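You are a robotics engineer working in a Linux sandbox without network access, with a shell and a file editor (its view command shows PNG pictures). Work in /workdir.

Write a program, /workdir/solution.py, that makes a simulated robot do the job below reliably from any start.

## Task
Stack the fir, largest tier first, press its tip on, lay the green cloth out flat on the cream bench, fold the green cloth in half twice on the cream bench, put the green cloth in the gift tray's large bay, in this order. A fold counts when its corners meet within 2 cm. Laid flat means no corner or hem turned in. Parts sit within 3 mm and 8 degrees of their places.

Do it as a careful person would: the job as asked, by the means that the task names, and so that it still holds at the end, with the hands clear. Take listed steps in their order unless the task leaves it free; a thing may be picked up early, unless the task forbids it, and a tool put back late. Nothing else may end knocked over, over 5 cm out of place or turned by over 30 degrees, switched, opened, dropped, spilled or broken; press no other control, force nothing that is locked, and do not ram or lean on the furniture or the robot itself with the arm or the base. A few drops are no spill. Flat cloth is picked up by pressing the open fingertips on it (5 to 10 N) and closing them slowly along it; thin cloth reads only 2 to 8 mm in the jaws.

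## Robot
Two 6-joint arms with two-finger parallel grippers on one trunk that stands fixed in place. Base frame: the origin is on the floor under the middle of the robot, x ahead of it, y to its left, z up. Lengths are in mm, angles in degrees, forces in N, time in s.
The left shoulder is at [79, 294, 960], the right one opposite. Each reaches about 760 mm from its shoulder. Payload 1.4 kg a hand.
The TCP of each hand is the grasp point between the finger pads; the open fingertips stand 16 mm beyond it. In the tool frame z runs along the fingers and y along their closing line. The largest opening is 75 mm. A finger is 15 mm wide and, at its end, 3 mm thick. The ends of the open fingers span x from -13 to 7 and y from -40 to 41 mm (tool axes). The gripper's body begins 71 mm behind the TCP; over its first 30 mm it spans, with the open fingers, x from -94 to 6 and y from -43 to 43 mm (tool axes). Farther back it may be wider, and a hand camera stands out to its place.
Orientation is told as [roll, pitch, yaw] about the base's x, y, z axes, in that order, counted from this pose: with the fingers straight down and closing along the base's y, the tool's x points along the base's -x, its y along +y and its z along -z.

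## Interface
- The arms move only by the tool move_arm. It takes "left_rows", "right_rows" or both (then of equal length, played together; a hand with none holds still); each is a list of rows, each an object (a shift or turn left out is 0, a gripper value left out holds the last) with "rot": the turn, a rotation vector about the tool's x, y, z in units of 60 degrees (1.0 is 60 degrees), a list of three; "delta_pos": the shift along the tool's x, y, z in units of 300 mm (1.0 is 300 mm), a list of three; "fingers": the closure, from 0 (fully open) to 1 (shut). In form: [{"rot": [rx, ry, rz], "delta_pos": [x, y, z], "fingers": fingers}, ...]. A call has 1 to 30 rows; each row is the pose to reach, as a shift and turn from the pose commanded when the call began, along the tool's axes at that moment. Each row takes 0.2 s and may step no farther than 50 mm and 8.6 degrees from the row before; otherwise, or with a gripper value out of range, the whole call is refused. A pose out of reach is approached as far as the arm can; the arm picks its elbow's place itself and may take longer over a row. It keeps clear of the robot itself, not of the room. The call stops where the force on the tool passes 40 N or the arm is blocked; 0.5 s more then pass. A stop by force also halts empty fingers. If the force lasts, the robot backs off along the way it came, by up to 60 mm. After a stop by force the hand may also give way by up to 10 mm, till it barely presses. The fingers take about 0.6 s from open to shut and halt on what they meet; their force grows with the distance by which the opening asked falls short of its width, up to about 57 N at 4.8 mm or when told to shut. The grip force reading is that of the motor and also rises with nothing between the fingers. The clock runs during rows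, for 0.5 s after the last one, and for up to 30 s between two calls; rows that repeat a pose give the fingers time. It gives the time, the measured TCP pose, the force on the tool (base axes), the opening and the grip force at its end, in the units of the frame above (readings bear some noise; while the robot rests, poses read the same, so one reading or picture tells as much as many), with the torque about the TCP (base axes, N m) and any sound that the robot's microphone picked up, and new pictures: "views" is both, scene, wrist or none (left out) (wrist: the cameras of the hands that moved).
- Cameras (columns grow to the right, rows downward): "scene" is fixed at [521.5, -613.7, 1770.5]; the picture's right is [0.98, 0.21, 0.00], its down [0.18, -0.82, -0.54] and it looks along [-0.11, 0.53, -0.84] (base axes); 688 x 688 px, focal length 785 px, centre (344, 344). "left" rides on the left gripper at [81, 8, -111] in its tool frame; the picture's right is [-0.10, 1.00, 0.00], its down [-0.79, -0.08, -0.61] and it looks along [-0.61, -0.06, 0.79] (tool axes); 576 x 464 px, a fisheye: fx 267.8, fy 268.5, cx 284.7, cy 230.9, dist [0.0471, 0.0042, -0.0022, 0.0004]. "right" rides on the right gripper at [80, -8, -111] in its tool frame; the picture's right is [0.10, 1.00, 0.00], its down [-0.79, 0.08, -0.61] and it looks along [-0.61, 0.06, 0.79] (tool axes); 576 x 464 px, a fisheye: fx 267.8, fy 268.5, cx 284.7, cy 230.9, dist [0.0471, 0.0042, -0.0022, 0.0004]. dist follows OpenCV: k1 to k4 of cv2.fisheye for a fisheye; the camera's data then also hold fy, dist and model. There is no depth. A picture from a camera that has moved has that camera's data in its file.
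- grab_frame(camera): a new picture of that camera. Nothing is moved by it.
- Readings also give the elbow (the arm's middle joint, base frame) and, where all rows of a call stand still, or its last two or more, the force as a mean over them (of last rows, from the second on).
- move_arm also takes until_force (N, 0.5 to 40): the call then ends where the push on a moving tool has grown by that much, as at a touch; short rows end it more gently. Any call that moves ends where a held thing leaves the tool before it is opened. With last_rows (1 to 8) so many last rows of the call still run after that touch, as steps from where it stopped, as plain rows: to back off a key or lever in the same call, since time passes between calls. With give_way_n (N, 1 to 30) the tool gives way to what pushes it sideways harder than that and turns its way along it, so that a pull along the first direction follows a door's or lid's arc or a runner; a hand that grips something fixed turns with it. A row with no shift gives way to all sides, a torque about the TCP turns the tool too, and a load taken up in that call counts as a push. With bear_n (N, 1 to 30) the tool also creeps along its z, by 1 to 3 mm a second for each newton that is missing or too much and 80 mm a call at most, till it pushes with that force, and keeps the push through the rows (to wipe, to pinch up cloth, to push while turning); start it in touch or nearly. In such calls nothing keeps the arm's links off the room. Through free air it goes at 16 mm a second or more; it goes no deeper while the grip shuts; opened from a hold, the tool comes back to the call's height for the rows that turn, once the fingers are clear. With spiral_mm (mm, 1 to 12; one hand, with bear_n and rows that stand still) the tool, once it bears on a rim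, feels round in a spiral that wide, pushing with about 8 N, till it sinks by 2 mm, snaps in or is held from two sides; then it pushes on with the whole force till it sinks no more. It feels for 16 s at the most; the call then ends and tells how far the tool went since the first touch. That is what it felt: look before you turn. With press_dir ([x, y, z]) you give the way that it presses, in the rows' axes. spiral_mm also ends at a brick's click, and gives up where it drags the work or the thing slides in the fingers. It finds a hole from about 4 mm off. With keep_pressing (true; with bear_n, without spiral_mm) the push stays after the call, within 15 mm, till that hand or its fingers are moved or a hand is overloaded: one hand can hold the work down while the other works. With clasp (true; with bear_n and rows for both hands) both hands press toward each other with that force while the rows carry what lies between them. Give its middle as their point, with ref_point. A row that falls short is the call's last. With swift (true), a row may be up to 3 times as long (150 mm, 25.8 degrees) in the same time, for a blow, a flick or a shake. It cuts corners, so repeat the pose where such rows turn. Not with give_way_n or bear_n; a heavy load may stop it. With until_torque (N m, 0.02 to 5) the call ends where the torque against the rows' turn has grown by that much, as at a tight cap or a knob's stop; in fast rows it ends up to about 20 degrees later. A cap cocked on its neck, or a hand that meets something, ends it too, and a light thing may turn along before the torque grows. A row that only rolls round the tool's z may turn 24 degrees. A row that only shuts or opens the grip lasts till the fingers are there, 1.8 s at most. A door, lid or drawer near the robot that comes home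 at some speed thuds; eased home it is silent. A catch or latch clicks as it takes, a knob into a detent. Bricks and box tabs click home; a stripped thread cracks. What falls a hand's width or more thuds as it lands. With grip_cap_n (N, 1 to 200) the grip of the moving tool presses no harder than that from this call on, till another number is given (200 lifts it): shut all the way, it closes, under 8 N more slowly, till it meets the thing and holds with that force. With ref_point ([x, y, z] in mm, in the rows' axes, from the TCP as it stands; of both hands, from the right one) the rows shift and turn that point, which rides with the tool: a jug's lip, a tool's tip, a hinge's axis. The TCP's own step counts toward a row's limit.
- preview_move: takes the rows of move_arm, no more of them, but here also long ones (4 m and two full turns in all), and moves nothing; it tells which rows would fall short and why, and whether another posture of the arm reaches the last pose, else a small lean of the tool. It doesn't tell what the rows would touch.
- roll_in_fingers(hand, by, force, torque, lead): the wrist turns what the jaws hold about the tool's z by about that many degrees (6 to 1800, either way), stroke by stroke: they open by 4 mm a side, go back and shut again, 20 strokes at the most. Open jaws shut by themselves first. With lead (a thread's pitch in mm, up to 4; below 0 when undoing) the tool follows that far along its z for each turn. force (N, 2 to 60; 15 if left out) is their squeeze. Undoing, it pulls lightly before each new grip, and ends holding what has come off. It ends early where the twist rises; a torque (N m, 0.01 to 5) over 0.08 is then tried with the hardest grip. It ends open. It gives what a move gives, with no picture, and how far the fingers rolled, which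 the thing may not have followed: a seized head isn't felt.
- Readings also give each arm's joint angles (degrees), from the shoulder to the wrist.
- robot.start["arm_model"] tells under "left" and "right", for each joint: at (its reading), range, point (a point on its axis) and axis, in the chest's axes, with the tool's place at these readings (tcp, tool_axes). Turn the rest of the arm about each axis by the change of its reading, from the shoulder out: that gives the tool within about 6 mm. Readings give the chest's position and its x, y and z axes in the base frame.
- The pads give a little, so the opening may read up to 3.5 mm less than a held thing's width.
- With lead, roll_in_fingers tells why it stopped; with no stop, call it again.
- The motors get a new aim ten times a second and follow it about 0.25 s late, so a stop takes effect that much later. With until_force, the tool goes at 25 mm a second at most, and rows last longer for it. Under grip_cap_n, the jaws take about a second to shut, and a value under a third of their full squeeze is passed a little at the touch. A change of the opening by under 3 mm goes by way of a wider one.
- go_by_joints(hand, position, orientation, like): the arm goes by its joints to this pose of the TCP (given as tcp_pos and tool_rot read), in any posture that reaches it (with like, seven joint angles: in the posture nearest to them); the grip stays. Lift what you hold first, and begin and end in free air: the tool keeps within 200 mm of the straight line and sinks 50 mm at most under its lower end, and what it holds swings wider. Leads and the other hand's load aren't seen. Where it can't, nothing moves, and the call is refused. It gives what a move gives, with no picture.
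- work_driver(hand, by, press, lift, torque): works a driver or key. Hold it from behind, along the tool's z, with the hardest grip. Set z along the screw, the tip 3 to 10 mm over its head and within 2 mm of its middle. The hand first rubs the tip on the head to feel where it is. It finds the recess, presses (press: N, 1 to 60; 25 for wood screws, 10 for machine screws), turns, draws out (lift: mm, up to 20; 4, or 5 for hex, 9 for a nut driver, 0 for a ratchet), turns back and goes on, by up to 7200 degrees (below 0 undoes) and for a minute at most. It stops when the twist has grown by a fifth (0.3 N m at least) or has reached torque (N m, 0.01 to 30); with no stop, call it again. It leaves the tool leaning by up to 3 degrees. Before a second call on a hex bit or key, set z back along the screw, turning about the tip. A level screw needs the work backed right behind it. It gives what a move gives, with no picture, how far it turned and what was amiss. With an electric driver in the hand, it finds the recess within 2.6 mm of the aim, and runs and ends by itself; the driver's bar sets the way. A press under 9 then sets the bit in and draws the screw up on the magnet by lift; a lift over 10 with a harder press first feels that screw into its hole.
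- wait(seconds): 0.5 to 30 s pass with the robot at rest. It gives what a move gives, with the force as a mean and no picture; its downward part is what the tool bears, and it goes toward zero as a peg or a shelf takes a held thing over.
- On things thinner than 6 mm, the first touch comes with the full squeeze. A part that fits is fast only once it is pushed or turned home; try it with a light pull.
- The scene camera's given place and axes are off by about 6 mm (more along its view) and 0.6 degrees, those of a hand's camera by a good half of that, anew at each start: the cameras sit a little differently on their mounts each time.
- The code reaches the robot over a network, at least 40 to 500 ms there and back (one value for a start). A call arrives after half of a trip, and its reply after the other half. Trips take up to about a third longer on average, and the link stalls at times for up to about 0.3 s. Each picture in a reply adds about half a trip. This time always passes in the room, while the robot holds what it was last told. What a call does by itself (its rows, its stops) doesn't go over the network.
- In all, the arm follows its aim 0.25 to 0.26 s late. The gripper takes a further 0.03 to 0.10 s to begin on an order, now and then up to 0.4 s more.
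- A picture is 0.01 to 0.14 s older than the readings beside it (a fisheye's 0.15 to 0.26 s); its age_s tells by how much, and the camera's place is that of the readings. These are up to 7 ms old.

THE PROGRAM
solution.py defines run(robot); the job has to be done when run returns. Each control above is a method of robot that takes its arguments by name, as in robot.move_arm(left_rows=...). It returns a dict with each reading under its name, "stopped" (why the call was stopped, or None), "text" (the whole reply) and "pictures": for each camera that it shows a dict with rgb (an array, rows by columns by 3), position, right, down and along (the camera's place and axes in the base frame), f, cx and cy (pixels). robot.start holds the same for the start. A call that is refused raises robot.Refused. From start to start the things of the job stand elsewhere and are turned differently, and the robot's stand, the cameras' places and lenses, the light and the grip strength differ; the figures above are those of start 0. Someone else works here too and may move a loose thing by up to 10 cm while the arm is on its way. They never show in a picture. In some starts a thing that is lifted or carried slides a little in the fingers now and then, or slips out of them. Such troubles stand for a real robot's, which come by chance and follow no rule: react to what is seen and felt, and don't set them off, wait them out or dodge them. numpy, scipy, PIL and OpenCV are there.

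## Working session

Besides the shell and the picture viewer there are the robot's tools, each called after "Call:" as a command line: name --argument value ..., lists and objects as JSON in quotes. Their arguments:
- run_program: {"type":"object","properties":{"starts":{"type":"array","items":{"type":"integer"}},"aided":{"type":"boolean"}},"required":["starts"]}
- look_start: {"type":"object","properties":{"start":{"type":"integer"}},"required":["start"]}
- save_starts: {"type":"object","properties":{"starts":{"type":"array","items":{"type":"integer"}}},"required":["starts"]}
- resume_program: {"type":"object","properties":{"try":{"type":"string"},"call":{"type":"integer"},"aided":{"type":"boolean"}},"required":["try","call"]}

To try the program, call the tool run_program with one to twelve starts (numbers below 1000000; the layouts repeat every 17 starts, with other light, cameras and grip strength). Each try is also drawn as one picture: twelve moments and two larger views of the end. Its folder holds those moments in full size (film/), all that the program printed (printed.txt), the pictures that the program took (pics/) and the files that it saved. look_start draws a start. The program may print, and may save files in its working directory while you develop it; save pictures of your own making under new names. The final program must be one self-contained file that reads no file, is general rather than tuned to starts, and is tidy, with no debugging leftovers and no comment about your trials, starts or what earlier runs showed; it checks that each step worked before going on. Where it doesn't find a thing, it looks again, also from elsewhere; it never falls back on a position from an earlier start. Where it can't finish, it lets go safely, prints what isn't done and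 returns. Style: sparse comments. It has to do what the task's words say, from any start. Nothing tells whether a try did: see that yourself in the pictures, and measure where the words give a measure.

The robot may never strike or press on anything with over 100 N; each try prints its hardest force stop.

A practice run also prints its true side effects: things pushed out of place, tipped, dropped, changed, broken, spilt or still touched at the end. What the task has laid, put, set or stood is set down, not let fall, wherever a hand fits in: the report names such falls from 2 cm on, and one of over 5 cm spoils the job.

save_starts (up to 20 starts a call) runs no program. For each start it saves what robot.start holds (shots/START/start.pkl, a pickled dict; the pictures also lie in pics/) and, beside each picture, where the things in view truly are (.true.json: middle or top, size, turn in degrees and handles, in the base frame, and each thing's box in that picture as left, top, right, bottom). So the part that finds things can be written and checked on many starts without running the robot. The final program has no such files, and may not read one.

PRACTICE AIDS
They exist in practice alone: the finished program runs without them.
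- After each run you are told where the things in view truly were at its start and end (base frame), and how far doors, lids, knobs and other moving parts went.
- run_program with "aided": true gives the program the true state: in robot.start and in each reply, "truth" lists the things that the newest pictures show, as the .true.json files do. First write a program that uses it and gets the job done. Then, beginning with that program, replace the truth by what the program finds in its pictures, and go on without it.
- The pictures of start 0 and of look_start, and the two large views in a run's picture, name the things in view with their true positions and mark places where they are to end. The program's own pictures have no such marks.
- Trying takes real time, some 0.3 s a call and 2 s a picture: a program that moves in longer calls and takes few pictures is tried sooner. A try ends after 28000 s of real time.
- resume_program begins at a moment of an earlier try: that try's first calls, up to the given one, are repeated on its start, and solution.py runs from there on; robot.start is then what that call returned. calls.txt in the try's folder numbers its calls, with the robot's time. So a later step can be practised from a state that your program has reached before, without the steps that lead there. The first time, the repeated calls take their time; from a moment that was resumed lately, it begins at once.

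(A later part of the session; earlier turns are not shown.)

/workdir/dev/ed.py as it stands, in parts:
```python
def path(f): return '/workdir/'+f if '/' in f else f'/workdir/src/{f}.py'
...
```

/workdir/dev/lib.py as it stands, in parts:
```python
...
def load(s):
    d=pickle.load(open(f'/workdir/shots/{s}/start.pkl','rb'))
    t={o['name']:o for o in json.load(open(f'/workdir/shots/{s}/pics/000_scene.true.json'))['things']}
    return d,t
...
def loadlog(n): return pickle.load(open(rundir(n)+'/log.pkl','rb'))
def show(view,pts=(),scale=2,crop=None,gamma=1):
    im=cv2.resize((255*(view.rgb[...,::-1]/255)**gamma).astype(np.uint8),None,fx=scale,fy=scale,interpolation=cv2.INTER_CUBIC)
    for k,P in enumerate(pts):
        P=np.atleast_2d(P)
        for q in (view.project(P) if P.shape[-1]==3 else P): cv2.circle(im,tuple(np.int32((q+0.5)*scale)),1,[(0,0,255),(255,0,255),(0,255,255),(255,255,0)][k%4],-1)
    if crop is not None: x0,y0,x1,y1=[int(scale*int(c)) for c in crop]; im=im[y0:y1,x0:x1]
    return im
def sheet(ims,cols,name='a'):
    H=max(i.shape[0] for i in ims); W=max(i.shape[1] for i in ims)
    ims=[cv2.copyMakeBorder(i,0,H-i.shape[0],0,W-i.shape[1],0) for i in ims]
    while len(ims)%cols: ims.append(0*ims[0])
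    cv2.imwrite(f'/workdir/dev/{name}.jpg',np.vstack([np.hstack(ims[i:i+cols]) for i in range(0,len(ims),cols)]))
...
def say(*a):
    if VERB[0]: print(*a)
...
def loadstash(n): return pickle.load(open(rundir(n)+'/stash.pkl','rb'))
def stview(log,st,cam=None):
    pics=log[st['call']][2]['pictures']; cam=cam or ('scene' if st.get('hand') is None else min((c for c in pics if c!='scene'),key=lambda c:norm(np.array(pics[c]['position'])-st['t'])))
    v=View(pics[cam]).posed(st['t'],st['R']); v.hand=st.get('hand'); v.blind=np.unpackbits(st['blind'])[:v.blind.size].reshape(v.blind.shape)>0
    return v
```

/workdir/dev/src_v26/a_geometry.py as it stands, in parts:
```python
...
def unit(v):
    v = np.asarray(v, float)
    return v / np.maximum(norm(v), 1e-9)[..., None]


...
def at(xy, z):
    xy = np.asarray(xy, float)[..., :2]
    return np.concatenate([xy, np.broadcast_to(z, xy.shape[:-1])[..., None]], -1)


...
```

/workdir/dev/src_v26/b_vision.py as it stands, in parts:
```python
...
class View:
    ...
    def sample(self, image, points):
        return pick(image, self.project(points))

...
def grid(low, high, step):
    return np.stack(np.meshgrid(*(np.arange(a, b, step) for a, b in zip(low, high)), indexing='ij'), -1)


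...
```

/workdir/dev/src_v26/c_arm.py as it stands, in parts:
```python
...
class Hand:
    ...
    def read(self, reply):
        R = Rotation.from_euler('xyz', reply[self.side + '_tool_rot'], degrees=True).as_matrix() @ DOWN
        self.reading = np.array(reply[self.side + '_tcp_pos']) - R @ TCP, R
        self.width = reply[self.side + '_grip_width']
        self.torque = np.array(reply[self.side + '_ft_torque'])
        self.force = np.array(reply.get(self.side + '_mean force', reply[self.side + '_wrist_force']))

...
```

```bash
cd /workdir; cat dev/an32.py; cat > dev/an39.py <<'EOF'
import glob,re,sys,numpy as np
np.set_printoptions(precision=1,suppress=True,linewidth=220)
from scipy.spatial.distance import cdist
num=lambda s:[float(x) for x in re.findall(r'-?\d+\.?\d*',s)]
rows=[];names=[]
def T(l): return np.array(num(l)[:12]).reshape(4,3)[:,:2]
for run in sys.argv[1:]:
  for d in sorted(glob.glob(f'runs/{int(run):03d}_start*')):
    try:
        L=open(d+'/say.txt').read().split('\n')
        g=L.index('STEP g'); p=L.index('STEP p')
    except Exception: continue
    t1=T([l for l in L[:g] if l.startswith('TRUE')][-1])
    left=np.argsort(-t1[:,1])[:2]; right=np.argsort(-t1[:,1])[2:]
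    t2=T([l for l in L[:p] if l.startswith('TRUE')][-1])
    TT=[l for l in L[p:] if l.startswith('TRUE')]
    if len(TT)<2: continue
    t3,t4=T(TT[-2]),T(TT[-1])
    e=[l for l in L[g:p] if l.startswith('edge')][-1]; v=num(e)
    def rel(t,rot):
        q=t[left].mean(0)-t[right].mean(0)
        return q*rot
    # along: + overshoot ; across: + toward open side
    a=rel(t2,1); b=rel(t3,1); c=rel(t4,1)
    rows.append([int(run),int(d.split('start')[1].split('_')[0]),sum(2**left),v[-2],v[-1],v[5],v[6],v[4]+90,-a[1],a[0],b[1],-b[0],c[1],-c[0],cdist(t2,t2).max(),cdist(t4,t4).max()])
    names.append((t2,t4,left))
A=np.array(rows); import pickle; pickle.dump((A,names),open('dev/an39.pkl','wb'))
print('run start class slope slant length short yaw | fold2 along across | turned | final | max2 maxf')
for c in np.unique(A[:,2]):
  for s in np.unique(A[:,3]):
    m=(A[:,2]==c)&(A[:,3]==s)
    if m.any(): print(c,s,m.sum(),A[m,4:].mean(0),A[m,4:].std(0))
print(A[(A[:,2]!=12)|(A[:,-1]>14.5)|(A[:,-2]>14.5)])
EOF
python dev/an39.py 59 60 62 63 64 65 66 67 68 69
```

```text
import re,sys; sys.path.insert(0,'dev')
from lib import *
num=lambda s:[float(x) for x in re.findall(r'-?\d+\.?\d*',s)]
X=[];Y=[];N=[]
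for run in sys.argv[1:]:
  for d in sorted(glob.glob(f'/workdir/runs/{int(run):03d}_*')):
    try: T=open(d+'/say.txt').read()
    except: continue
    if 'STEP p' not in T or 'STEP g' not in T: continue
    g=T.split('STEP g')[1].split('STEP p')[0]; a,b=g.rsplit('\ngrip',1)
    t0=np.array(num(re.findall('TRUE (.*)',a)[-1])[:12]).reshape(4,3); t1=np.array(num(re.findall('TRUE (.*)',b)[-1])[:12]).reshape(4,3)
    o=np.argsort(t0[:,1]); lo,hi=o[:2],o[2:]
    e=num(re.findall('\nedge (.*)',a)[-1]); yaw=e[4]; p=np.array(e[7:9]); q=np.array(num(b.split('\n')[0])[2:4]); inward=num(b.split('\n')[0])[0]
    tyaw=bearing(t0[lo].mean(0)[:2]-t0[hi].mean(0)[:2]); F=np.array([*t0[lo].mean(0)[:2],tyaw])
    lp,lq=local(F,p),local(F,q)
    res=local(F,t1[hi].mean(0))-local(F,t1[lo].mean(0))
    X.append([yaw-tyaw,tyaw+90,lp[0]+353,lp[1]+50,lq[0]+21,lq[1]+52,e[10]-20,e[11]-45]); Y.append(res); N.append(d[-12:])
X=np.array(X);Y=np.array(Y)
print(len(X),'mean',X.mean(0),'sd',X.std(0)); print(Y.mean(0),Y.std(0))
A=np.column_stack([X[:,:7],np.ones(len(X))]); k=norm(Y)<16; c=np.linalg.lstsq(A[k],Y[k],rcond=None)[0]; print(np.round(c.T,2).tolist()); print(Y[k].std(0),(Y-A@c)[k].std(0))
for n,x,y in zip(N,X,Y):
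    if norm(y)>8.5: print(n,x,y)
for s in (0,6): m=X[:,6]==s; print(s,m.sum(),X[m].mean(0),'Y',Y[m].mean(0),np.median(Y[m],0),Y[m].std(0))
print('sd sum',(X[:,2]+X[:,4]).std(),(X[:,5]-X[:,3]).std())
L=np.array([int(n.split('start')[1])%17 for n in N])
for l in range(17): print(l,Y[L==l].round().astype(int).tolist(),(X[L==l,2]+X[L==l,4]+11).round().astype(int).tolist())
run start class slope slant length short yaw | fold2 along across | turned | final | max2 maxf
3.0 26.0 3 [ 45.  380.9  -0.3  -0.7  11.   -6.5   9.8  -3.5  10.7  -2.5  18.8  15.9] [0.  1.1 1.7 1.1 1.8 3.6 1.5 1.1 0.9 1.1 3.5 2.3]
12.0 20.0 78 [ 45.  382.1  -0.1  -3.4  -0.5   0.9  -4.    1.7  -5.4   0.9   8.7  10.9] [0.  2.5 1.6 0.8 3.1 2.9 2.8 3.3 1.7 2.8 2.2 3.1]
12.0 26.0 23 [ 45.  381.6   0.7  -3.3   0.3   1.5  -2.8   2.5  -5.1   1.    9.2  10.7] [0.  2.7 1.6 1.1 2.7 3.  2.8 3.  1.4 2.7 2.1 2.4]
[[ 59.  145.   12.   20.   45.  384.2   1.   -3.6  -4.5   6.   -6.    7.5  -7.5   6.   14.1  15.8]
 [ 59.   96.   12.   20.   45.  379.6   2.   -3.   -6.   -1.5  -3.5  -5.   -7.   -6.   11.   18.8]
 [ 60.  155.   12.   20.   45.  387.   -3.   -3.3  -5.5   5.   -9.    5.   -9.    5.   14.2  17.5]
 [ 63.  179.   12.   20.   45.  381.7   0.   -2.9  -5.    1.5  -5.    2.5  -8.5  -0.   11.2  14.6]
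 [ 63.  185.    3.   26.   45.  379.3  -2.   -1.8  13.5 -11.5  12.   -4.   12.   -4.   23.3  17.5]
 [ 64.  185.   12.   26.   45.  379.9   2.   -4.4  -7.5   7.5  -8.5   7.5  -8.5   7.5  15.6  16.4]
 [ 64.  190.   12.   20.   45.  381.4  -1.   -3.    1.    8.    1.   10.   -6.    9.5  13.6  18.4]
 [ 66.  220.   12.   20.   45.  378.8  -2.   -3.    6.   -3.5  -3.    2.5  -3.    2.5  13.6  16.4]
 [ 68.  233.   12.   20.   45.  379.4  -1.   -3.1  -1.5   4.5  -1.    7.   -7.    5.5  10.   15.3]
 [ 68.  241.   12.   20.   45.  381.3   1.   -3.2  -7.   -0.5 -15.5   6.  -11.5   2.   14.   22.5]
 [ 69.  244.   12.   20.   45.  382.2   1.   -4.4  -3.    7.   -9.   10.5  -9.   10.5  10.3  17.7]
 [ 69.  245.    3.   26.   45.  381.4  -1.    0.8   9.5  -4.5   9.   -4.5  10.   -2.   18.4  17.7]
 [ 69.  255.    3.   26.   45.  381.9   2.   -1.2  10.   -3.5   8.5  -2.   10.   -1.5  14.8  12.6]]
```

```bash
cd /workdir; python -c "
import pickle,numpy as np
from scipy.spatial.distance import cdist
np.set_printoptions(precision=1,suppress=True,linewidth=220)
A,N=pickle.load(open('dev/an39.pkl','rb'))
m=A[:,2]==12
print('regress final on fold2', np.polyfit(A[m,8],A[m,12],1),np.polyfit(A[m,9],A[m,13],1))
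for al in (0,2,4):
  for ac in (0,-1,-2,-3,-4):
    M=[]
    for a,(t2,t4,left) in zip(A,N):
        if a[2]!=12: continue
        t2=t2.copy();t4=t4.copy(); t2[left]+=[ac,-al]; t4[left]+=[-0.75*ac,0.3*al]
        M.append([cdist(t2,t2).max(),cdist(t4,t4).max()])
    M=np.array(M); print(al,ac,M.mean(0),np.sort(M[:,0])[-6:],np.sort(M[:,1])[-8:])
"
```

```text
regress final on fold2 [ 0.4 -5.2] [0.8 0.1]
0 0 [ 8.8 10.9] [13.6 13.6 14.  14.1 14.2 15.6] [15.8 16.4 16.4 17.5 17.7 18.4 18.8 22.5]
0 -1 [ 8.7 10.6] [13.5 13.6 13.6 14.  14.2 15. ] [15.4 16.  16.4 17.1 17.2 17.9 18.8 22.2]
0 -2 [ 8.8 10.5] [13.4 14.  14.1 14.2 14.4 14.9] [15.  15.5 16.4 16.7 16.8 17.3 18.8 22. ]
0 -3 [ 8.9 10.4] [13.9 13.9 14.1 14.9 14.9 15.6] [14.6 15.1 16.2 16.4 16.4 16.8 18.8 21.8]
0 -4 [ 9.2 10.3] [13.4 14.3 14.4 15.6 15.6 16.3] [14.3 14.8 15.8 16.2 16.3 16.4 18.8 21.6]
2 0 [ 8.9 10.4] [13.2 14.1 14.4 14.6 14.8 15.3] [15.3 15.9 16.4 17.  17.3 18.1 18.8 21.9]
2 -1 [ 8.9 10.2] [12.5 13.5 14.9 15.  15.3 15.8] [14.9 15.5 16.4 16.6 16.7 17.5 18.8 21.6]
2 -2 [ 9. 10.] [12.8 13.  15.2 15.6 15.8 16.4] [14.5 15.  16.2 16.2 16.4 16.9 18.8 21.4]
2 -3 [9.2 9.9] [13.5 13.6 15.7 16.3 16.4 17. ] [14.1 14.6 15.8 15.9 16.4 16.4 18.8 21.2]
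2 -4 [9.6 9.9] [14.2 14.2 16.1 17.  17.  17.7] [13.8 14.2 15.3 15.6 15.8 16.4 18.8 21. ]
4 0 [ 9.5 10. ] [13.4 13.9 16.1 16.5 16.6 17. ] [14.8 15.5 16.4 16.5 16.8 17.7 18.8 21.4]
4 -1 [9.6 9.8] [13.9 14.3 16.6 16.8 17.  17.5] [14.4 15.  16.1 16.3 16.4 17.1 18.8 21.1]
4 -2 [9.8 9.7] [14.4 14.8 17.1 17.2 17.5 18. ] [14.  14.5 15.7 15.8 16.4 16.5 18.8 20.8]
4 -3 [10.1  9.6] [15.  15.3 17.5 17.8 18.  18.6] [13.6 14.1 15.3 15.4 16.  16.4 18.8 20.6]
4 -4 [10.5  9.6] [15.6 15.8 17.9 18.4 18.6 19.2] [13.2 13.7 14.8 15.  15.4 16.4 18.8 20.4]
```

```bash
cd /workdir; for s in 069_start255 069_start245 063_start185 069_start253 069_start249; do echo == $s; sed -n '/STEP g/,/STEP p/p' runs/$s/say.txt | grep  "^edge\|^grip\|^TRUE\|PINCH\|SHEET" | tail -7 | cut -c1-200; sed -n '/STEP g/,/STEP p/p' runs/$s/say.txt | grep -A3 "^grip" | tail -3| cut -c1-120; done; cd dev; python stage.py 69 300 6 g 245 255 253 249
```

```text
== 069_start255
SHEET [405.7 347.2 178.8] [22] [144. 379. 149. 375.] area 0.942
TRUE [[487, 539, 733], [488, 535, 732], [469, 160, 741], [472, 161, 741]] 0.52 756.0
edge [436.4 541.1] [405.7 347.2 -91.2] 381.87987142242685 2 (array([436. , 521.7, 741. ]), 26, 45)
PINCH [2.1]
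grip 19.474016166301933 -50 [420.3 182. 741. ]
SHEET [407.2 246.1 83.8] [4] [189. 148. 178. 145.] area 0.971
TRUE [[466, 147, 742], [469, 153, 743], [469, 160, 741], [473, 160, 742]] 0.26 775.0
  . 291 l t 658.5 n 49 [424.4 289.3 854.6] e [-1. -0.2 -0.2] F [-0.7 0.1 0.2] w 2.1 
  . 292 l t 663.0 n 49 [420.6 182.1 754.7] e [0.3 0. -0.3] F [-0.6 1. 1.1] w 2.1 
  . 294 l t 666.5 n 13 [417.3 132.4 822.9] e [-0.7 0.3 -2.1] F [-0.4 1.3 -1.1] w 16.1 
== 069_start245
edge [439.3 516.8] [409.3 322.1 -89.2] 381.418743173566 -1 (array([439.6, 495. , 741. ]), 26, 45)
PINCH [2.2]
grip 21.719964561165582 -50 [425.4 160.2 741. ]
SHEET [407.1 225.3 87.5] [8] [193. 150. 175. 147.] area 0.964
TRUE [[470, 120, 741], [476, 134, 743], [476, 137, 741], [479, 136, 742]] 0.27 768.0
SHEET [407. 223.2 87.5] [8] [191. 150. 185. 146.] area 0.977
TRUE [[470, 120, 741], [476, 134, 743], [476, 137, 741], [479, 136, 742]] 0.27 768.0
  . 316 l t 630.4 n 49 [428.2 265.8 854.1] e [-1.7 -1. 0.7] F [-0.1 0.2 0.5] w 2.0 
  . 317 l t 634.8 n 49 [425.6 159.1 754.8] e [0.2 -1.1 -0.2] F [-0.6 1.4 1.2] w 2.0 
  . 319 l t 638.0 n 12 [421.9 110.3 823.4] e [-1.5 0. -1.6] F [0.9 0.9 -0.3] w 16.2 
== 063_start185
edge [451.5 528.6] [411.6 334.8 -91.8] 379.30578749128335 -2 (array([450.7, 505.8, 741. ]), 26, 45)
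PINCH [2.2]
grip 22.769311452626454 -49.999999999999986 [417.7 173.5 741. ]
SHEET [406.3 235.1 82.2] [10] [186. 152. 185. 146.] area 1.007
TRUE [[457, 130, 741], [462, 136, 742], [469, 146, 741], [473, 147, 741]] 0.28 760.0
SHEET [406.3 235.1 82.2] [10] [190. 152. 182. 146.] area 1.012
TRUE [[457, 130, 741], [462, 136, 742], [469, 146, 741], [473, 147, 741]] 0.28 760.0
  . 350 l t 777.9 n 49 [426.2 276.6 852.5] e [-1.3 -1.9 0.3] F [-1.9 0.6 -0.4] w 2.2 {'stops so far': '1, the hardest at
  . 351 l t 782.6 n 49 [417.3 172.8 755.4] e [-0.4 -0.7 0.4] F [-0.2 1.5 1.8] w 2.2 {'stops so far': '1, the hardest at 
  . 353 l t 786.4 n 13 [411.5 123. 824.2] e [-1.3 -0.8 -0.8] F [-0.2 0.6 -1.6] w 16.2 {'stops so far': '1, the hardest a
== 069_start253
edge [445.8 530.6] [420.6 340. -92.9] 380.1604493158482 -1 (array([444.7, 509. , 741. ]), 26, 45)
PINCH [2.2]
grip 21.698923023229444 -50 [437.9 175.3 741. ]
SHEET [421.2 237.3 86.7] [5] [184. 150. 183. 145.] area 0.994
TRUE [[488, 149, 741], [487, 147, 741], [486, 146, 743], [490, 147, 743]] 0.27 764.0
SHEET [421.2 237.3 86.7] [5] [184. 150. 183. 145.] area 0.994
TRUE [[488, 149, 741], [487, 147, 741], [486, 146, 743], [490, 147, 743]] 0.27 764.0
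  . 351 l t 713.4 n 49 [438.1 280.1 852.4] e [-1.2 -0.6 0.2] F [-2.5 0.7 0.9] w 2.2 
  . 352 l t 717.8 n 49 [437.4 174.4 754.2] e [-0.5 -0.9 -0.9] F [-0.5 1. 1.1] w 2.2 
  . 354 l t 721.0 n 13 [435.6 125.5 822.8] e [-1.2 0.1 -2.2] F [0.9 -0.7 -2.9] w 16.2 
== 069_start249
edge [438.5 467.4] [414.1 279.4 -93.3] 379.634207362025 -1 (array([437.2, 445.4, 741. ]), 20, 45)
PINCH [2.1]
grip 22.002069061603173 -50 [433.2 109.9 741. ]
SHEET [418.3 176.6 88.7] [13] [186. 151. 187. 151.] area 1.011
TRUE [[484, 85, 741], [483, 85, 741], [488, 89, 743], [493, 91, 743]] 0.28 762.0
SHEET [418.3 176. 88.7] [8] [183. 151. 188. 151.] area 1.016
TRUE [[484, 85, 741], [483, 85, 741], [488, 89, 743], [493, 91, 743]] 0.28 762.0
  . 253 l t 484.8 n 54 [433.7 246. 866. ] e [0. -1.5 0.4] F [-2. 0.5 1.4] w 2.1 
  . 254 l t 490.2 n 54 [433. 109.3 754.1] e [-0.2 -0.6 -0.8] F [-0.5 1.6 1.3] w 2.1 
  . 256 l t 493.3 n 12 [433. 60. 822.8] e [0.4 0. -2.2] F [0.1 -0.2 0.1] w 16.2 
```

View /workdir/dev/a.jpg

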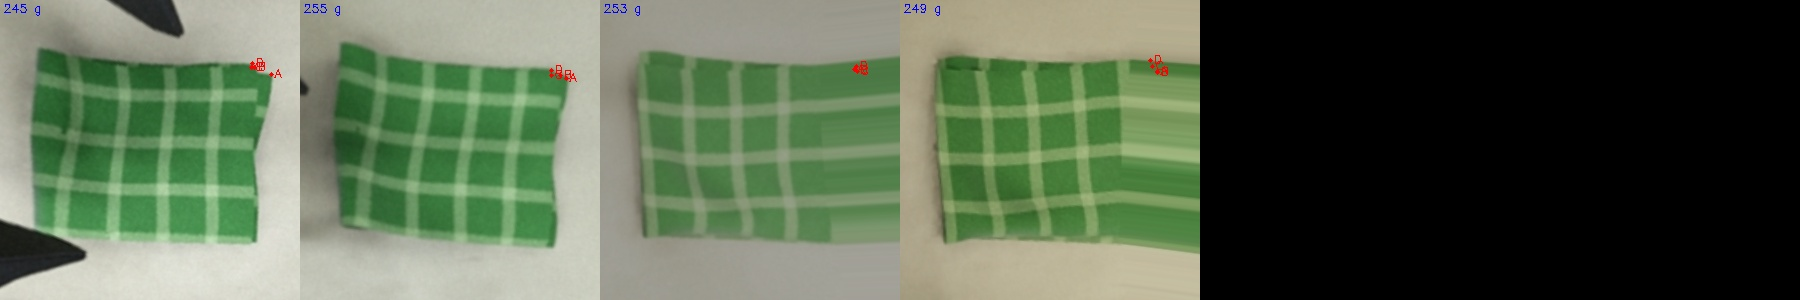

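```bash
cd /workdir; for r in 46 53 54 55 58 59 60 62 63 64 65 66 67 68; do python dev/rep.py $r 420 | awk -v r=$r '{n=gsub(/\|d/,"|d"); if (n!=2) print r, $0}' | sed 's/chk[^ ]*//g; s/|b.*\[0.6[0-9]\] |d S \[0.6[0-9]\]//' | cut -c1-260; done
```

```text
46 83  S [0.65] [0.94] |d S [0.86] [0.94] |d S [0.83] [0.94] |d S [0.95] [1.0 z9] |f w2.0/1.7 [9,3]  |g [7,4] w2.0 <25>  |p <26> <25> w3.4 <20> 
46 85 |b RESCUE STOP143
46 91  [0.67] |d [0.69] |d [0.7] |d [0.7] |d [0.71] |d [0.72]
53 92 |b RESCUE RESCUE RESCUE RESCUE RESCUE RESCUE RESCUE RESCUE
53 100 |b RAKE RAKE RAKE RESCUE RESCUE RESCUE RESCUE RESCUE
54 113  [0.95] |d S [0.89] [0.7] |d S [0.85] shake [0.77] |d S [0.8] [1.0 z14] |f w1.9/1.9 [9,11]  |g [9,11] w1.9 <17>  |p <17> w3.0 <11> 
55 117  S [0.63] [0.96 z13] |d S [0.79] [0.9] |d S [0.82] [0.96 z19] |d S [0.96 z16] [1.0 z7] |f w2.0/2.0 [9,14]  |g [8,14] [7,14] w2.0 <15>  |p <16> <15> w1.6 <16> w3.9 <32> 
62 168 |d [0.98 z15] stretch19 True [1.0 z10] |f w1.8/1.8 [4,9]  |g [4,9] [4,10] w2.2 <11> 
63 173 |b RESCUE RESCUE RESCUE
63 185  S [0.63] [0.94] |d S [0.83] [0.96 z18] |d S [0.9] [1.0 z5] |f S [0.95] w1.3/2.0 [3,4]  |g [3,4] [4,4] w2.2 <23>  |p <23> <22> w2.6 <17> 
64 194  S [0.62] [0.95] |d S [0.85] [0.97 z21] |d S [0.89] [1.0 z4] |f S [0.83] |d S [0.79] S [0.85] [0.98 z24] stretch21 False |d S [0.86] [0.99 z14] stretch11 True [1.0 z5] w1.8/1.6 [5,6]  |g [6,5] [5,4] w2.0 <13>  |p <12> <13> w2.2 <10> 
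65 205 
67 228 |b miss RAKE RESCUE
```

```bash
cd /workdir; cat > dev/t45.py <<'EOF'
import sys; sys.path.insert(0,'dev')
from lib import *
ims=[]
for r in sys.argv[1:]:
    log=loadlog(r); S=loadstash(r)
    k=max(i for i,s in enumerate(S) if s['tag']=='down')
    j=max(i for i,s in enumerate(S[:k]) if s['tag']=='edge')
    looks=[s for s in S[:j] if s['tag'] in('look','close')]
    f=[i for i,s in enumerate(S) if s['tag']=='landed'][-1]
    first=[s for s in S[f:] if s['tag'] in('look','close')][0]
    for s in (first,looks[-1]):
        v=stview(log,s); c=s['centre']; G=c+grid([-110,-220],[110,220],1.0)
        im=np.stack([v.sample(v.rgb[...,i],at(G,743.)) for i in (2,1,0)],-1).astype(np.uint8)[::-1,::-1].copy()
        for P in s['corners']: cv2.circle(im,(int(220-(P[1]-c[1])),int(110-(P[0]-c[0]))),2,(0,0,255),-1)
        ims.append(im)
    for s in S[j:k+1]:
        v=stview(log,s); ims.append(cv2.resize(show(v,[],1),(400,322)))
sheet(ims,6)
EOF
python dev/t45.py 69:245 69:255 63:185 69:253 69:249; python -c "
import cv2; im=cv2.imread('dev/a.jpg'); cv2.imwrite('dev/a.jpg',cv2.resize(im,None,fx=.75,fy=.75,interpolation=cv2.INTER_AREA))"
```

```text
(no output)
```

View /workdir/dev/a.jpg

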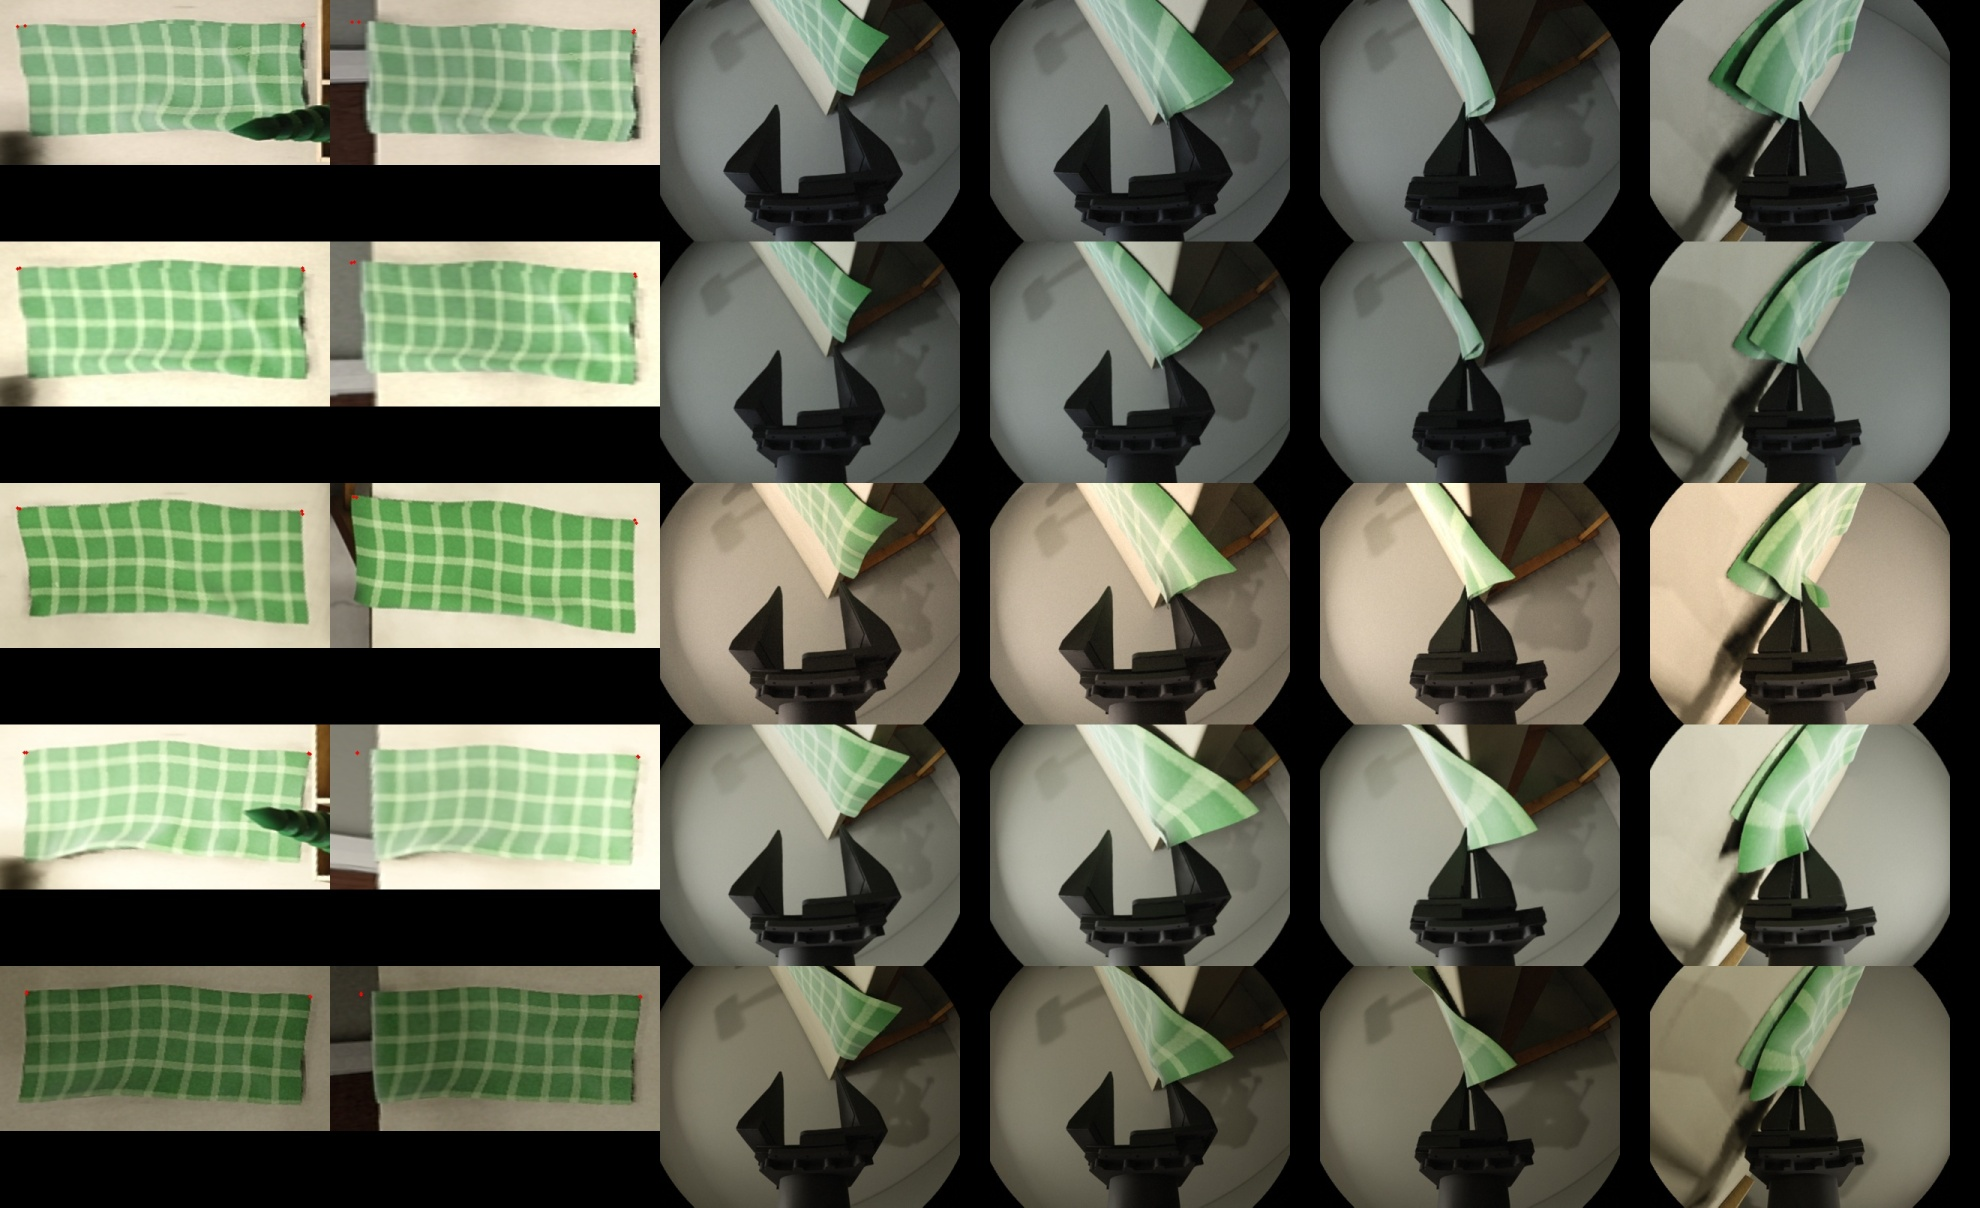

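```bash
cd /workdir; cat src/f_shape.py; cat > dev/an40.py <<'EOF'
import sys; sys.path.insert(0,'dev')
from lib import *
A,N=pickle.load(open('dev/an39.pkl','rb')); R=[]
for a in A:
    S=loadstash(f'{int(a[0])}:{int(a[1])}')
    f=[i for i,s in enumerate(S) if s['tag']=='landed'][-1]
    s=[s for s in S[f:] if s['tag'] in('look','close')][0]; c=s['polys'][0]
    l=c[np.argsort(-c[:,1])[:2]]; r=c[np.argsort(-c[:,1])[2:]]; l=l[np.argsort(l[:,0])]; r=r[np.argsort(r[:,0])]
    hem=unit(l[1]-r[1]); R.append([a[0],a[1],a[2],(l[1]-l[0])@hem,-(r[1]-r[0])@hem,a[8],a[9],a[14]])
R=np.array(R); m=R[:,2]==12; print(R[~m]); print(R[m].mean(0),R[m].std(0),R[m].min(0),R[m].max(0)); print(np.round(np.corrcoef(R[m][:,3:7].T),2).tolist())
print(R[m][np.argsort(-(R[m][:,3]-R[m][:,4]))[:6]])
EOF
python dev/an39.py 46 53 54 55 58 59 60 62 63 64 65 66 67 68 69 | head -6; python dev/an40.py
```

```text
# ------------------------------------------------------- the cloth's shape

CLOTH_SIZE = np.array([374.0, 298.0])
HELD_WIDTH = 0.6


def find_outline(views, bench, z):
    """The largest green patch on the bench as counter-clockwise points 2 mm apart, or None.

    Each place is judged by the first view that shows it.
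    """
    low = -BENCH_SIZE / 2 - 10
    cells = at(place(bench, grid(low, -low, 1.0)), z)
    green = np.zeros(cells.shape[:2], np.float32)
    for view in views[::-1]:
        green = np.where(view.sample(view.blind, cells), green, view.sample(view.green, cells))
    green = cv2.GaussianBlur(green, (0, 0), 1.0)
    if (green > 0.07).sum() < 8000:
        return None
    mask = np.uint8(green > 0.4 * np.median(green[green > 0.07]))
    mask = cv2.morphologyEx(cv2.morphologyEx(mask, cv2.MORPH_OPEN, np.ones((3, 3))), cv2.MORPH_CLOSE, np.ones((9, 9)))
    contour = max(cv2.findContours(mask, cv2.RETR_EXTERNAL, cv2.CHAIN_APPROX_NONE)[0], key=cv2.contourArea)
    points = gaussian_filter1d(contour[:, 0, ::-1] + low, 1.5, axis=0, mode='wrap')
    length = np.cumsum(norm(points - np.roll(points, 1, 0)))
    points = np.column_stack([np.interp(np.arange(length[0], length[-1], 2), length, c) for c in points.T])
    return place(bench, points) if area(points) > 8000 else None


def area(polygon):
    return cv2.contourArea(np.float32(polygon))


def centroid(polygon):
    moments = cv2.moments(np.float32(polygon))
    return np.array([moments['m10'], moments['m01']]) / moments['m00']


def depth_in(polygon, point):
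    return cv2.pointPolygonTest(np.float32(polygon), tuple(map(float, point)), True)


def outward_normals(outline):
    return -perp(unit(np.roll(outline, -4, 0) - np.roll(outline, 4, 0)))


def fit_sheet(outline, shown, size, expected=None):
    """Corners of the sheet of this size whose hems run along most of the outline; the first side is size[0] long."""
    normals, middle = outward_normals(outline) * shown[:, None], centroid(outline)
    angles, offsets = np.arange(0, 360, 2), np.arange(-120, 121, 2.0)
    facing = heading(angles) @ normals.T > np.cos(np.radians(17))
    reach = heading(angles) @ (outline - middle).T
    shift = heading(angles[:90]) @ (np.zeros(2) if expected is None else expected[:2] - middle)
    bands = []
    for width in size:
        votes = np.array([np.exp(-((r[f, None] - width / 2 - offsets) / 9) ** 2).sum(0) for r, f in zip(reach, facing)])
        votes = np.sqrt(votes[:90] + 10) + np.sqrt(votes[90:, ::-1] + 10)
        votes -= np.minimum(np.abs(offsets - shift[:, None]) * (0.01 if expected is None else 0.08), 3.5)
        bands.append((votes.max(1), offsets[votes.argmax(1)]))
    skew = wrap(angles[:90, None] - angles[:90] - 90, 180)
    merit = bands[0][0][:, None] + bands[1][0] - (skew / 5) ** 2
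    if expected is not None:
        merit -= 3 * (np.abs(wrap(angles[:90, None] - expected[2], 180)) > 45)
    i, j = np.unravel_index(merit.argmax(), merit.shape)
    sign = np.sign(perp(heading(angles[i])) @ heading(angles[j]))
    axes = np.array([heading(angles[i]), sign * heading(angles[j])])
    corners = middle + np.linalg.solve(axes, (box(size) + [bands[0][1][i], sign * bands[1][1][j]]).T).T
    return np.array([hem_crossing(outline, normals, *np.roll(corners, 1 - k, 0)[:3]) for k in range(4)])


def hem_crossing(outline, normals, before, corner, after):
    """Where the two hems would meet, judged from their stretches nearest to the corner."""
    rows, values = [], []
    for end, side in ((before, 1), (after, -1)):
        u = unit(end - corner)
        n = side * perp(u)
        s, d = (outline - corner) @ u, (outline - corner) @ n
        usable = (normals @ n > 0.94) & (np.abs(d) < 20) & (s > 0) & (s < norm(end - corner))
        A, line = np.column_stack([np.ones(len(s)), s / 100]), np.zeros(2)
        for spread in (15, 8, 5, 4):
            weights = usable * np.exp(-s / 60) / (1 + ((d - A @ line) / spread) ** 4)
            line = np.linalg.solve(A.T @ (A * weights[:, None]) + np.diag([0.01, 0.3]), A.T @ (weights * d))
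        rows.append(n - u * line[1] / 100)
        values.append(line[0])
    return corner + np.linalg.solve(rows, values)


class Sheet:
    """The cloth as it lies: its outline, and the corners that it would have if it lay flat."""

    def __init__(self, outline, shown, size, expected=None):
        self.outline, self.shown, self.size = outline, shown, size
        self.corners = fit_sheet(outline, shown, size, expected)
        c = self.corners
        self.frame = np.array([*c.mean(0), bearing(c[1] + c[2] - c[0] - c[3])])
        self.hems = norm(c - np.roll(c, -1, 0))
        self.measured = self.hems.reshape(2, 2).mean(0)

    def flap(self):
        """Depth and outward normal of the largest corner that the outline lacks, taken to be turned in."""
        inner = np.array([p for p in self.outline if depth_in(self.corners, p) > -12] + [self.frame[:2]])
        normals = heading(self.frame[2] + np.arange(0, 360, 3))
        depths = (self.corners @ normals.T).max(0) - (inner @ normals.T).max(0)
        return depths.max(), normals[depths.argmax()]

    def facing(self, yaw):
        """The frame and the size, turned by quarter turns to point nearest to a yaw, and the corners in that order."""
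        turns = int(round(wrap(yaw - self.frame[2]) / 90))
        frame = np.array([*self.frame[:2], yaw + wrap(self.frame[2] - yaw, 90)])
        return frame, np.roll(self.size, turns), np.roll(self.corners, -turns, 0)

    def spots(self, margin, step):
        """Points on the cloth, at least so far from its outline."""
        points = grid(self.outline.min(0), self.outline.max(0), step).reshape(-1, 2)
        return points[[depth_in(self.outline[::3], point) > margin for point in points]]

    def shows_in(self, view):
        """Whether a hand's view has the outline where it was, rather than somewhere near."""
        points, normals = self.outline[self.shown][::6], outward_normals(self.outline)[self.shown][::6]
        shifts = grid([-120, -120], [121, 121], 8).reshape(-1, 2)
        green = cv2.morphologyEx(np.uint8(view.green > 0.05), cv2.MORPH_CLOSE, np.ones((15, 15)))
        kind = np.float32(np.where(view.blind | view.gripper, 0, np.where(green, 1, -1)))
        inside, outside = (view.sample(kind, at(points + k * normals + shifts[:, None], BENCH_Z + 2)) for k in (-10, 10))
        fits = (inside - outside > 1.5).sum(1)
        say('   shows', fits.max(), round(fits[norm(shifts) < 20].max() / max(fits.max(), 1), 2))  #dev
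        return fits[norm(shifts) < 20].max() >= 0.9 * fits.max() - 3


run start class slope slant length short yaw | fold2 along across | turned | final | max2 maxf
3.0 20.0 1 [ 45.  389.   -1.   -1.9   7.   -3.   -6.   -2.   -6.   -2.   17.   11.4] [0. 0. 0. 0. 0. 0. 0. 0. 0. 0. 0. 0.]
3.0 26.0 5 [ 45.  381.5  -0.4  -1.5  10.6  -4.9   6.2  -2.5   5.8  -1.   19.3  20. ] [ 0.   3.5  1.4  1.3  3.2  4.2 10.1  2.9  9.7  2.3  4.3  6.5]
12.0 20.0 121 [ 45.  382.   -0.1  -3.3  -1.2   0.2  -4.9   0.8  -6.2   0.1  11.4  13.3] [ 0.   3.2  1.7  1.  11.1  3.5  7.9  4.7  7.4  4.3 19.1 15.1]
12.0 26.0 33 [ 45.  382.2   1.   -3.3   1.2   0.5  -2.4   1.3  -4.7   0.4  10.   11.3] [0.  2.8 1.6 1.1 3.6 3.6 4.  3.5 2.2 3.  2.8 3.3]
[[  46.    80.    12.    20.    45.   378.9    0.    -4.1    5.     3.    -5.5    5.    -5.5    5.    14.    17.5]Traceback (most recent call last):
  File "/workdir/dev/an40.py", line 6, in <module>
    f=[i for i,s in enumerate(S) if s['tag']=='landed'][-1]
      ~~~~~~~~~~~~~~~~~~~~~~~~~~~~~~~~~~~~~~~~~~~~~~~~~^^^^
IndexError: list index out of range
```

```bash
cd /workdir; sed -i "s/^    f=\[i for i,s in enumerate(S) if s\['tag'\]=='landed'\]\[-1\]/    if not any(s['tag']=='landed' for s in S): continue\n&/" dev/an40.py; python dev/an40.py; cat src/g_strokes.py src/z_main.py
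```

```text
[[ 63.  185.    3.   23.5 -12.   13.5 -11.5  23.3]
 [ 69.  245.    3.   18.9  -5.3   9.5  -4.5  18.4]
 [ 69.  255.    3.   15.9  -5.4  10.   -3.5  14.8]]
[ 64.5 198.3  12.   -3.3  10.7  -0.4   1.    8.8] [ 3.2 36.7  0.   3.2  2.5  3.   2.9  2.2] [ 59.   96.   12.  -11.9   4.4  -7.5  -5.5   4.1] [ 69.  254.   12.    4.7  16.7   6.    8.   15.6]
[[1.0, 0.72, -0.06, 0.28], [0.72, 1.0, -0.07, 0.29], [-0.06, -0.07, 1.0, -0.24], [0.28, 0.29, -0.24, 1.0]]
[[ 68.  243.   12.    0.7   9.9  -2.    0.5   5. ]
 [ 69.  253.   12.    1.4  10.9   1.5   0.5   4.1]
 [ 63.  172.   12.    0.7  10.7   1.    0.    9.2]
 [ 59.  137.   12.    2.4  12.8  -0.    3.    7.8]
 [ 65.  202.   12.   -5.1   5.5  -1.   -1.    9.4]
 [ 60.  155.   12.    2.4  13.   -5.5   5.   14.2]]
# ------------------------------------------------------ hands on the cloth

HOVER = 40.0
PINCH_GAP = 50.0
FINGER_WEB = np.array([-90.0, 0.0, -60.0])
TILTS = at(grid([-84, -84], [85, 85], 4).reshape(-1, 2), 0.0)


def touch_pose(xy, R, rise=0.0):
    """The pose whose fingertips are on the cloth at a point of the bench, or so far above it."""
    corner = lowest_corner(R) * (abs(R[2, 0]) > 0.05)
    return at(xy, BENCH_Z + 1 + rise) - corner * [0.6, 0.6, 1], R


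def tilted_way(hand, poses):
    """The poses, each tilted as far as the arm needs to reach it."""
    turns = Rotation.from_rotvec(TILTS, degrees=True).as_matrix()
    spare = np.array([slack(hand.side, p, turns @ R) for p, R in (hand.as_read(*pose) for pose in poses)])
    wanted = np.minimum(np.arange(len(poses)) + 1, 4.5)
    tilts = np.zeros((len(poses), 3))
    for _ in range(3):
        tilts[1:-1] = gaussian_filter1d(tilts, 0.8, axis=0, mode='nearest')[1:-1]
        tilts = TILTS[(np.minimum(spare, wanted[:, None]) - 0.05 * cdist(tilts, TILTS)).argmax(1)]
    return [(p, turn(tilt) @ R) for (p, R), tilt in zip(poses, tilts)]


def stages(*frames):
    """Planar frames some 30 mm apart, through the given ones."""
    legs = [np.linspace(a, b, int(norm((b - a) * [1, 1, 3]) / 30) + 2)[1:] for a, b in zip(frames, frames[1:])]
    return np.vstack([frames[0], *legs])


def arc(start, end):
    """Planar frames that turn evenly about the one pole which takes the start to the end."""
    t, swing = np.linspace(0, 1, len(stages(start, end))), end[2] - start[2]
    chords = norm(end[:2] - start[:2]) * t * np.sinc(t * swing / 360) / np.sinc(swing / 360)
    return at(start[:2] + chords[:, None] * heading(bearing(end - start) + (t - 1) * swing / 2), start[2] + t * swing)


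def carried(spots, frames):
    """The tracks of some spots that ride with the frames."""
    return np.stack([place(frame, local(frames[0], spots)) for frame in frames], -2)


def strain(mass, tracks):
    """How far cloth that moves on some tracks would be ahead of the fingers or beside them, and so apt to bunch."""
    line = np.linspace(tracks[0], tracks[-1], 7)[:, None, :-1]
    steps = np.diff(mass, axis=1)
    front, aside = dot(mass[:, :-1] - line, unit(steps)), dot(mass[:, :-1] - line, perp(unit(steps)))
    return np.sqrt(np.average((np.maximum(front, -0.1 * front) + 0.6 * np.abs(aside)).min(0) ** 2, weights=norm(steps) + 1e-9))


def bite(yaw, slope, slant, spin=-90):
    """Jaws above and below a hem. They point along the yaw, downward by a slope and along the hem by a slant."""
    return attitude(yaw, 90 - slope) @ turn([0, 0, spin]) @ turn([0, -slant, 0])


def jaw_pose(tip, R, gap):
    """The pose and gap at which the lower fingertip is at a point."""
    return tip + gap / 2 * np.sign(R[2, 1]) * R[:, 1], R, gap


def finger_choices(cell, hand, track, swings, apart):
    """Ways for a shut hand's tip along a track, leaning to the side that apart names, as (merit, poses)."""
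    tilts = TILTS[(norm(TILTS) < 56) & (TILTS % 8 == 0).all(1)]
    turns, found = Rotation.from_rotvec(tilts, degrees=True).as_matrix(), []
    for yaw in range(-150, 181, 30):
        upright = [attitude(yaw + swing, 0) for swing in np.broadcast_to(swings, len(track))]
        spare = np.array([np.minimum(*(slack(hand.side, *hand.roughly(at(xy, BENCH_Z + z), turns @ R)) for z in (0, 40)))
                          for xy, R in zip(track, upright)])
        spare[np.array([(turns @ R @ FINGER_WEB)[:, 2] < 16 for R in upright])] = -90
        for splay in (0, 16, 32) if apart.any() else (0,):
            lean = wish = splay * np.cross(UP, at(apart, 0.0))
            for _ in range(2):
                best = (np.minimum(spare, 9) - 0.1 * cdist(lean, tilts)).argmax(1)
                lean = gaussian_filter1d(tilts[best], 0.8, axis=0, mode='nearest')
            if spare[np.arange(len(track)), best].min() < 5:
                continue
            poses = [touch_pose(xy, turn(tilt) @ R) for xy, tilt, R in zip(track, lean, upright)]
            room = min(cell.clearance(hand, *pose, 0, alone=True) for pose in poses)
            if room > 10:
                # A finger that does not yield upward as it slides digs in.
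                give = min(hand.compliance(*hand.roughly(p, R))[2] @ (UP + 0.6 * unit(q - p)) for (q, _), (p, R) in zip(poses, poses[1:]))
                found.append((0.3 * min(room, 25) + 12 * min(give, 0.35) - 0.1 * (norm(lean).max() + norm(lean - wish).max()) - 0.005 * abs(yaw), poses))
    return found


def swept(hand, way):
    """The arm's spheres along a way and over its ends, where they are and where the robot's guard takes them to be."""
    poses = way[::2] + way[-1:] + [(p + HOVER * UP, R) for p, R in (way[0], way[-1])]
    return [arm_balls(hand.side, *version, 0) for pose in poses for version in (pose, hand.roughly(*pose))]


def finger_ways(cell, tracks, swings=0.0):
    """Give one or two tracks on the bench to the shut hands. Returns their poses, or None."""
    options = []
    for hands in (cell.hands, cell.hands[::-1]):
        if (any(norm(track - SHOULDER[hand.side][:2]).max() > 650 for hand, track in zip(hands, tracks))
                or ((tracks[0] - tracks[-1])[:, 1] * np.sign(SHOULDER[hands[0].side][1])).min() < -10):
            continue
        choices = [[(merit, way, swept(hand, way)) for merit, way in finger_choices(cell, hand, track, swings, unit(track - other))]
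                   for hand, track, other in zip(hands, tracks, tracks[::-1])]
        for option in itertools.product(*choices):
            merits, ways, balls = zip(*option)
            room = min(map(ball_gap, *balls)) if len(ways) > 1 else 50
            if room > 25:
                options.append((sum(merits) + 0.2 * min(room, 50), dict(zip(hands, ways))))
    for _, ways in sorted(options, key=lambda option: -option[0]):
        if all(slack(hand.side, *hand.as_read(*pose)) > 2 for hand, way in ways.items() for pose in way):
            return ways
    return None


def pinch_choices(cell, hand, frames):
    """Rotations with which a hand can pinch along each of some frames, as (merit, first pose, the arm's spheres)."""
    found = []
    for yaw, lean in itertools.product((94, 274), range(-25, 41, 5)):
        poses = [touch_pose(frame, attitude(frame[2] + yaw, lean), rise) for rise in (0, HOVER) for frame in frames]
        spare = min(slack(hand.side, *pose) for pose in poses)
        if spare >= 4 and all(hand.reaches(*pose) for pose in poses):
            room = min(cell.clearance(hand, *pose, PINCH_GAP, alone=True) for pose in poses)
            if room > 10:
                found.append((0.5 * min(spare, 15) + 0.2 * min(room, 25) - 0.1 * abs(lean), poses[0],
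                              [arm_balls(hand.side, *pose, PINCH_GAP) for pose in poses]))
    return found


def hoisting_ways(pinches, start, goal, hang):
    """Ways that hoist the cloth till it hangs free, lay it down trailing behind the hands, and draw them out.

    The frames lie midway between the pinches and point along the trailing cloth.
    """
    first, last, back = at(start, 0.0), at(goal, 0.0), at(heading(goal[2]), 0.0)
    top = last + (hang + 75) * back + (hang + 35) * UP
    # The hems are brushed backward at a shallow angle before they bear any weight, or they would tuck under.
    knots = [first, at(first + 0.3 * (top - first), top[2]), top]
    knots += [last + s * back + z * UP for s, z in ((hang + 55, hang), (hang - 15, hang - 28), (0, 8), (-30, 24), (-30, 50))]
    legs = [[first]] + [np.linspace(a, b, int(norm(b - a) / 30) + 2)[1:] for a, b in zip(knots, knots[1:])]
    ends = np.cumsum([len(leg) for leg in legs])[[0, 2, 5, 7]]
    ways = {}
    for hand, (p, R) in pinches.items():
        poses = []
        for k, middle in enumerate(np.vstack(legs), 1):
            about = turn(np.interp(k, [3, ends[1]], [0, wrap(goal[2] - start[2])]) * UP)
            tilt = turn(np.interp(k, [ends[1] - 5, *ends[1:3]], [0, 20, 30]) * np.cross(back, UP))
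            poses.append((middle + about @ (p - first), tilt @ about @ R))
        ways[hand] = tilted_way(hand, poses)
    return [{hand: way[a:b] for hand, way in ways.items()} for a, b in zip(ends, ends[1:])]


def passable(cell, ways):
    """Whether both hands have room and reach on ways that they go together."""
    return (all(hand.reaches(*pose) and cell.clearance(hand, *pose, 20, alone=True) > 8
                for hand, way in ways.items() for pose in way)
            and all(ball_gap(*(arm_balls(hand.side, *pose, 20) for hand, pose in zip(ways, poses))) > 12
                    for poses in zip(*ways.values())))


def plan_hoist(cell, spots, start, goals, hang):
    """The hands' poses for pinching the left and the right spot, and their ways to one of some goals, or None."""
    for goal in goals:
        choices = [pinch_choices(cell, hand, at(carried(spot, [start, goal]), [start[2], goal[2]]))
                   for hand, spot in zip(cell.hands, spots)]
        options = []
        for option in itertools.product(*choices):
            merits, poses, balls = zip(*option)
            room = min(map(ball_gap, *balls))
            if room > 14:
                options.append((sum(merits) + 0.3 * min(room, 30), dict(zip(cell.hands, poses))))
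        for _, pinches in sorted(options, key=lambda option: -option[0])[:8]:
            legs = hoisting_ways(pinches, start, goal, hang)
            if all(passable(cell, ways) for ways in legs):
                say('plan', start, goal, [Rotation.from_matrix(R @ DOWN).as_euler('xyz', degrees=True) for _, R in pinches.values()])  #dev
                return pinches, legs
    return None


def withdraw(cell):
    """Set down whatever the hands hold and take them clear of the bench."""
    for hand in cell.hands:
        try:
            p, R = hand.pose
            if hand.gap < 1 and hand.width > HELD_WIDTH:
                cell.glide(hand, at(p, BENCH_Z + 6), R, step=10, until_force=15)
                cell.grip(hand, min(hand.width + 20, 75))
            hand.load = 0.0
            cell.make_way(hand)
        except cell.robot.Refused as refusal:
            print(f'The {hand.side} hand could not withdraw: {refusal}')


def run(robot):
    cell = Cell(robot)
    cloth = Cloth(cell)
    steps = [('find the bench', cell.learn_room), ('stack the fir and press its tip on', Fir(cell).build),
             ('lay the cloth flat', cloth.flatten), ('fold it once', cloth.fold_hanging),
             ('fold it again', cloth.fold_over), ('put it in the large bay', cloth.pack)]
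    try:
        while steps:
            step(' pgfcbr'[len(steps)])  #dev
            steps[0][1]()
            steps.pop(0)
    except (Failed, robot.Refused) as reason:
        print(f'Stopped, since {reason}. Not done: {", ".join(name for name, _ in steps)}.')
    withdraw(cell)
```

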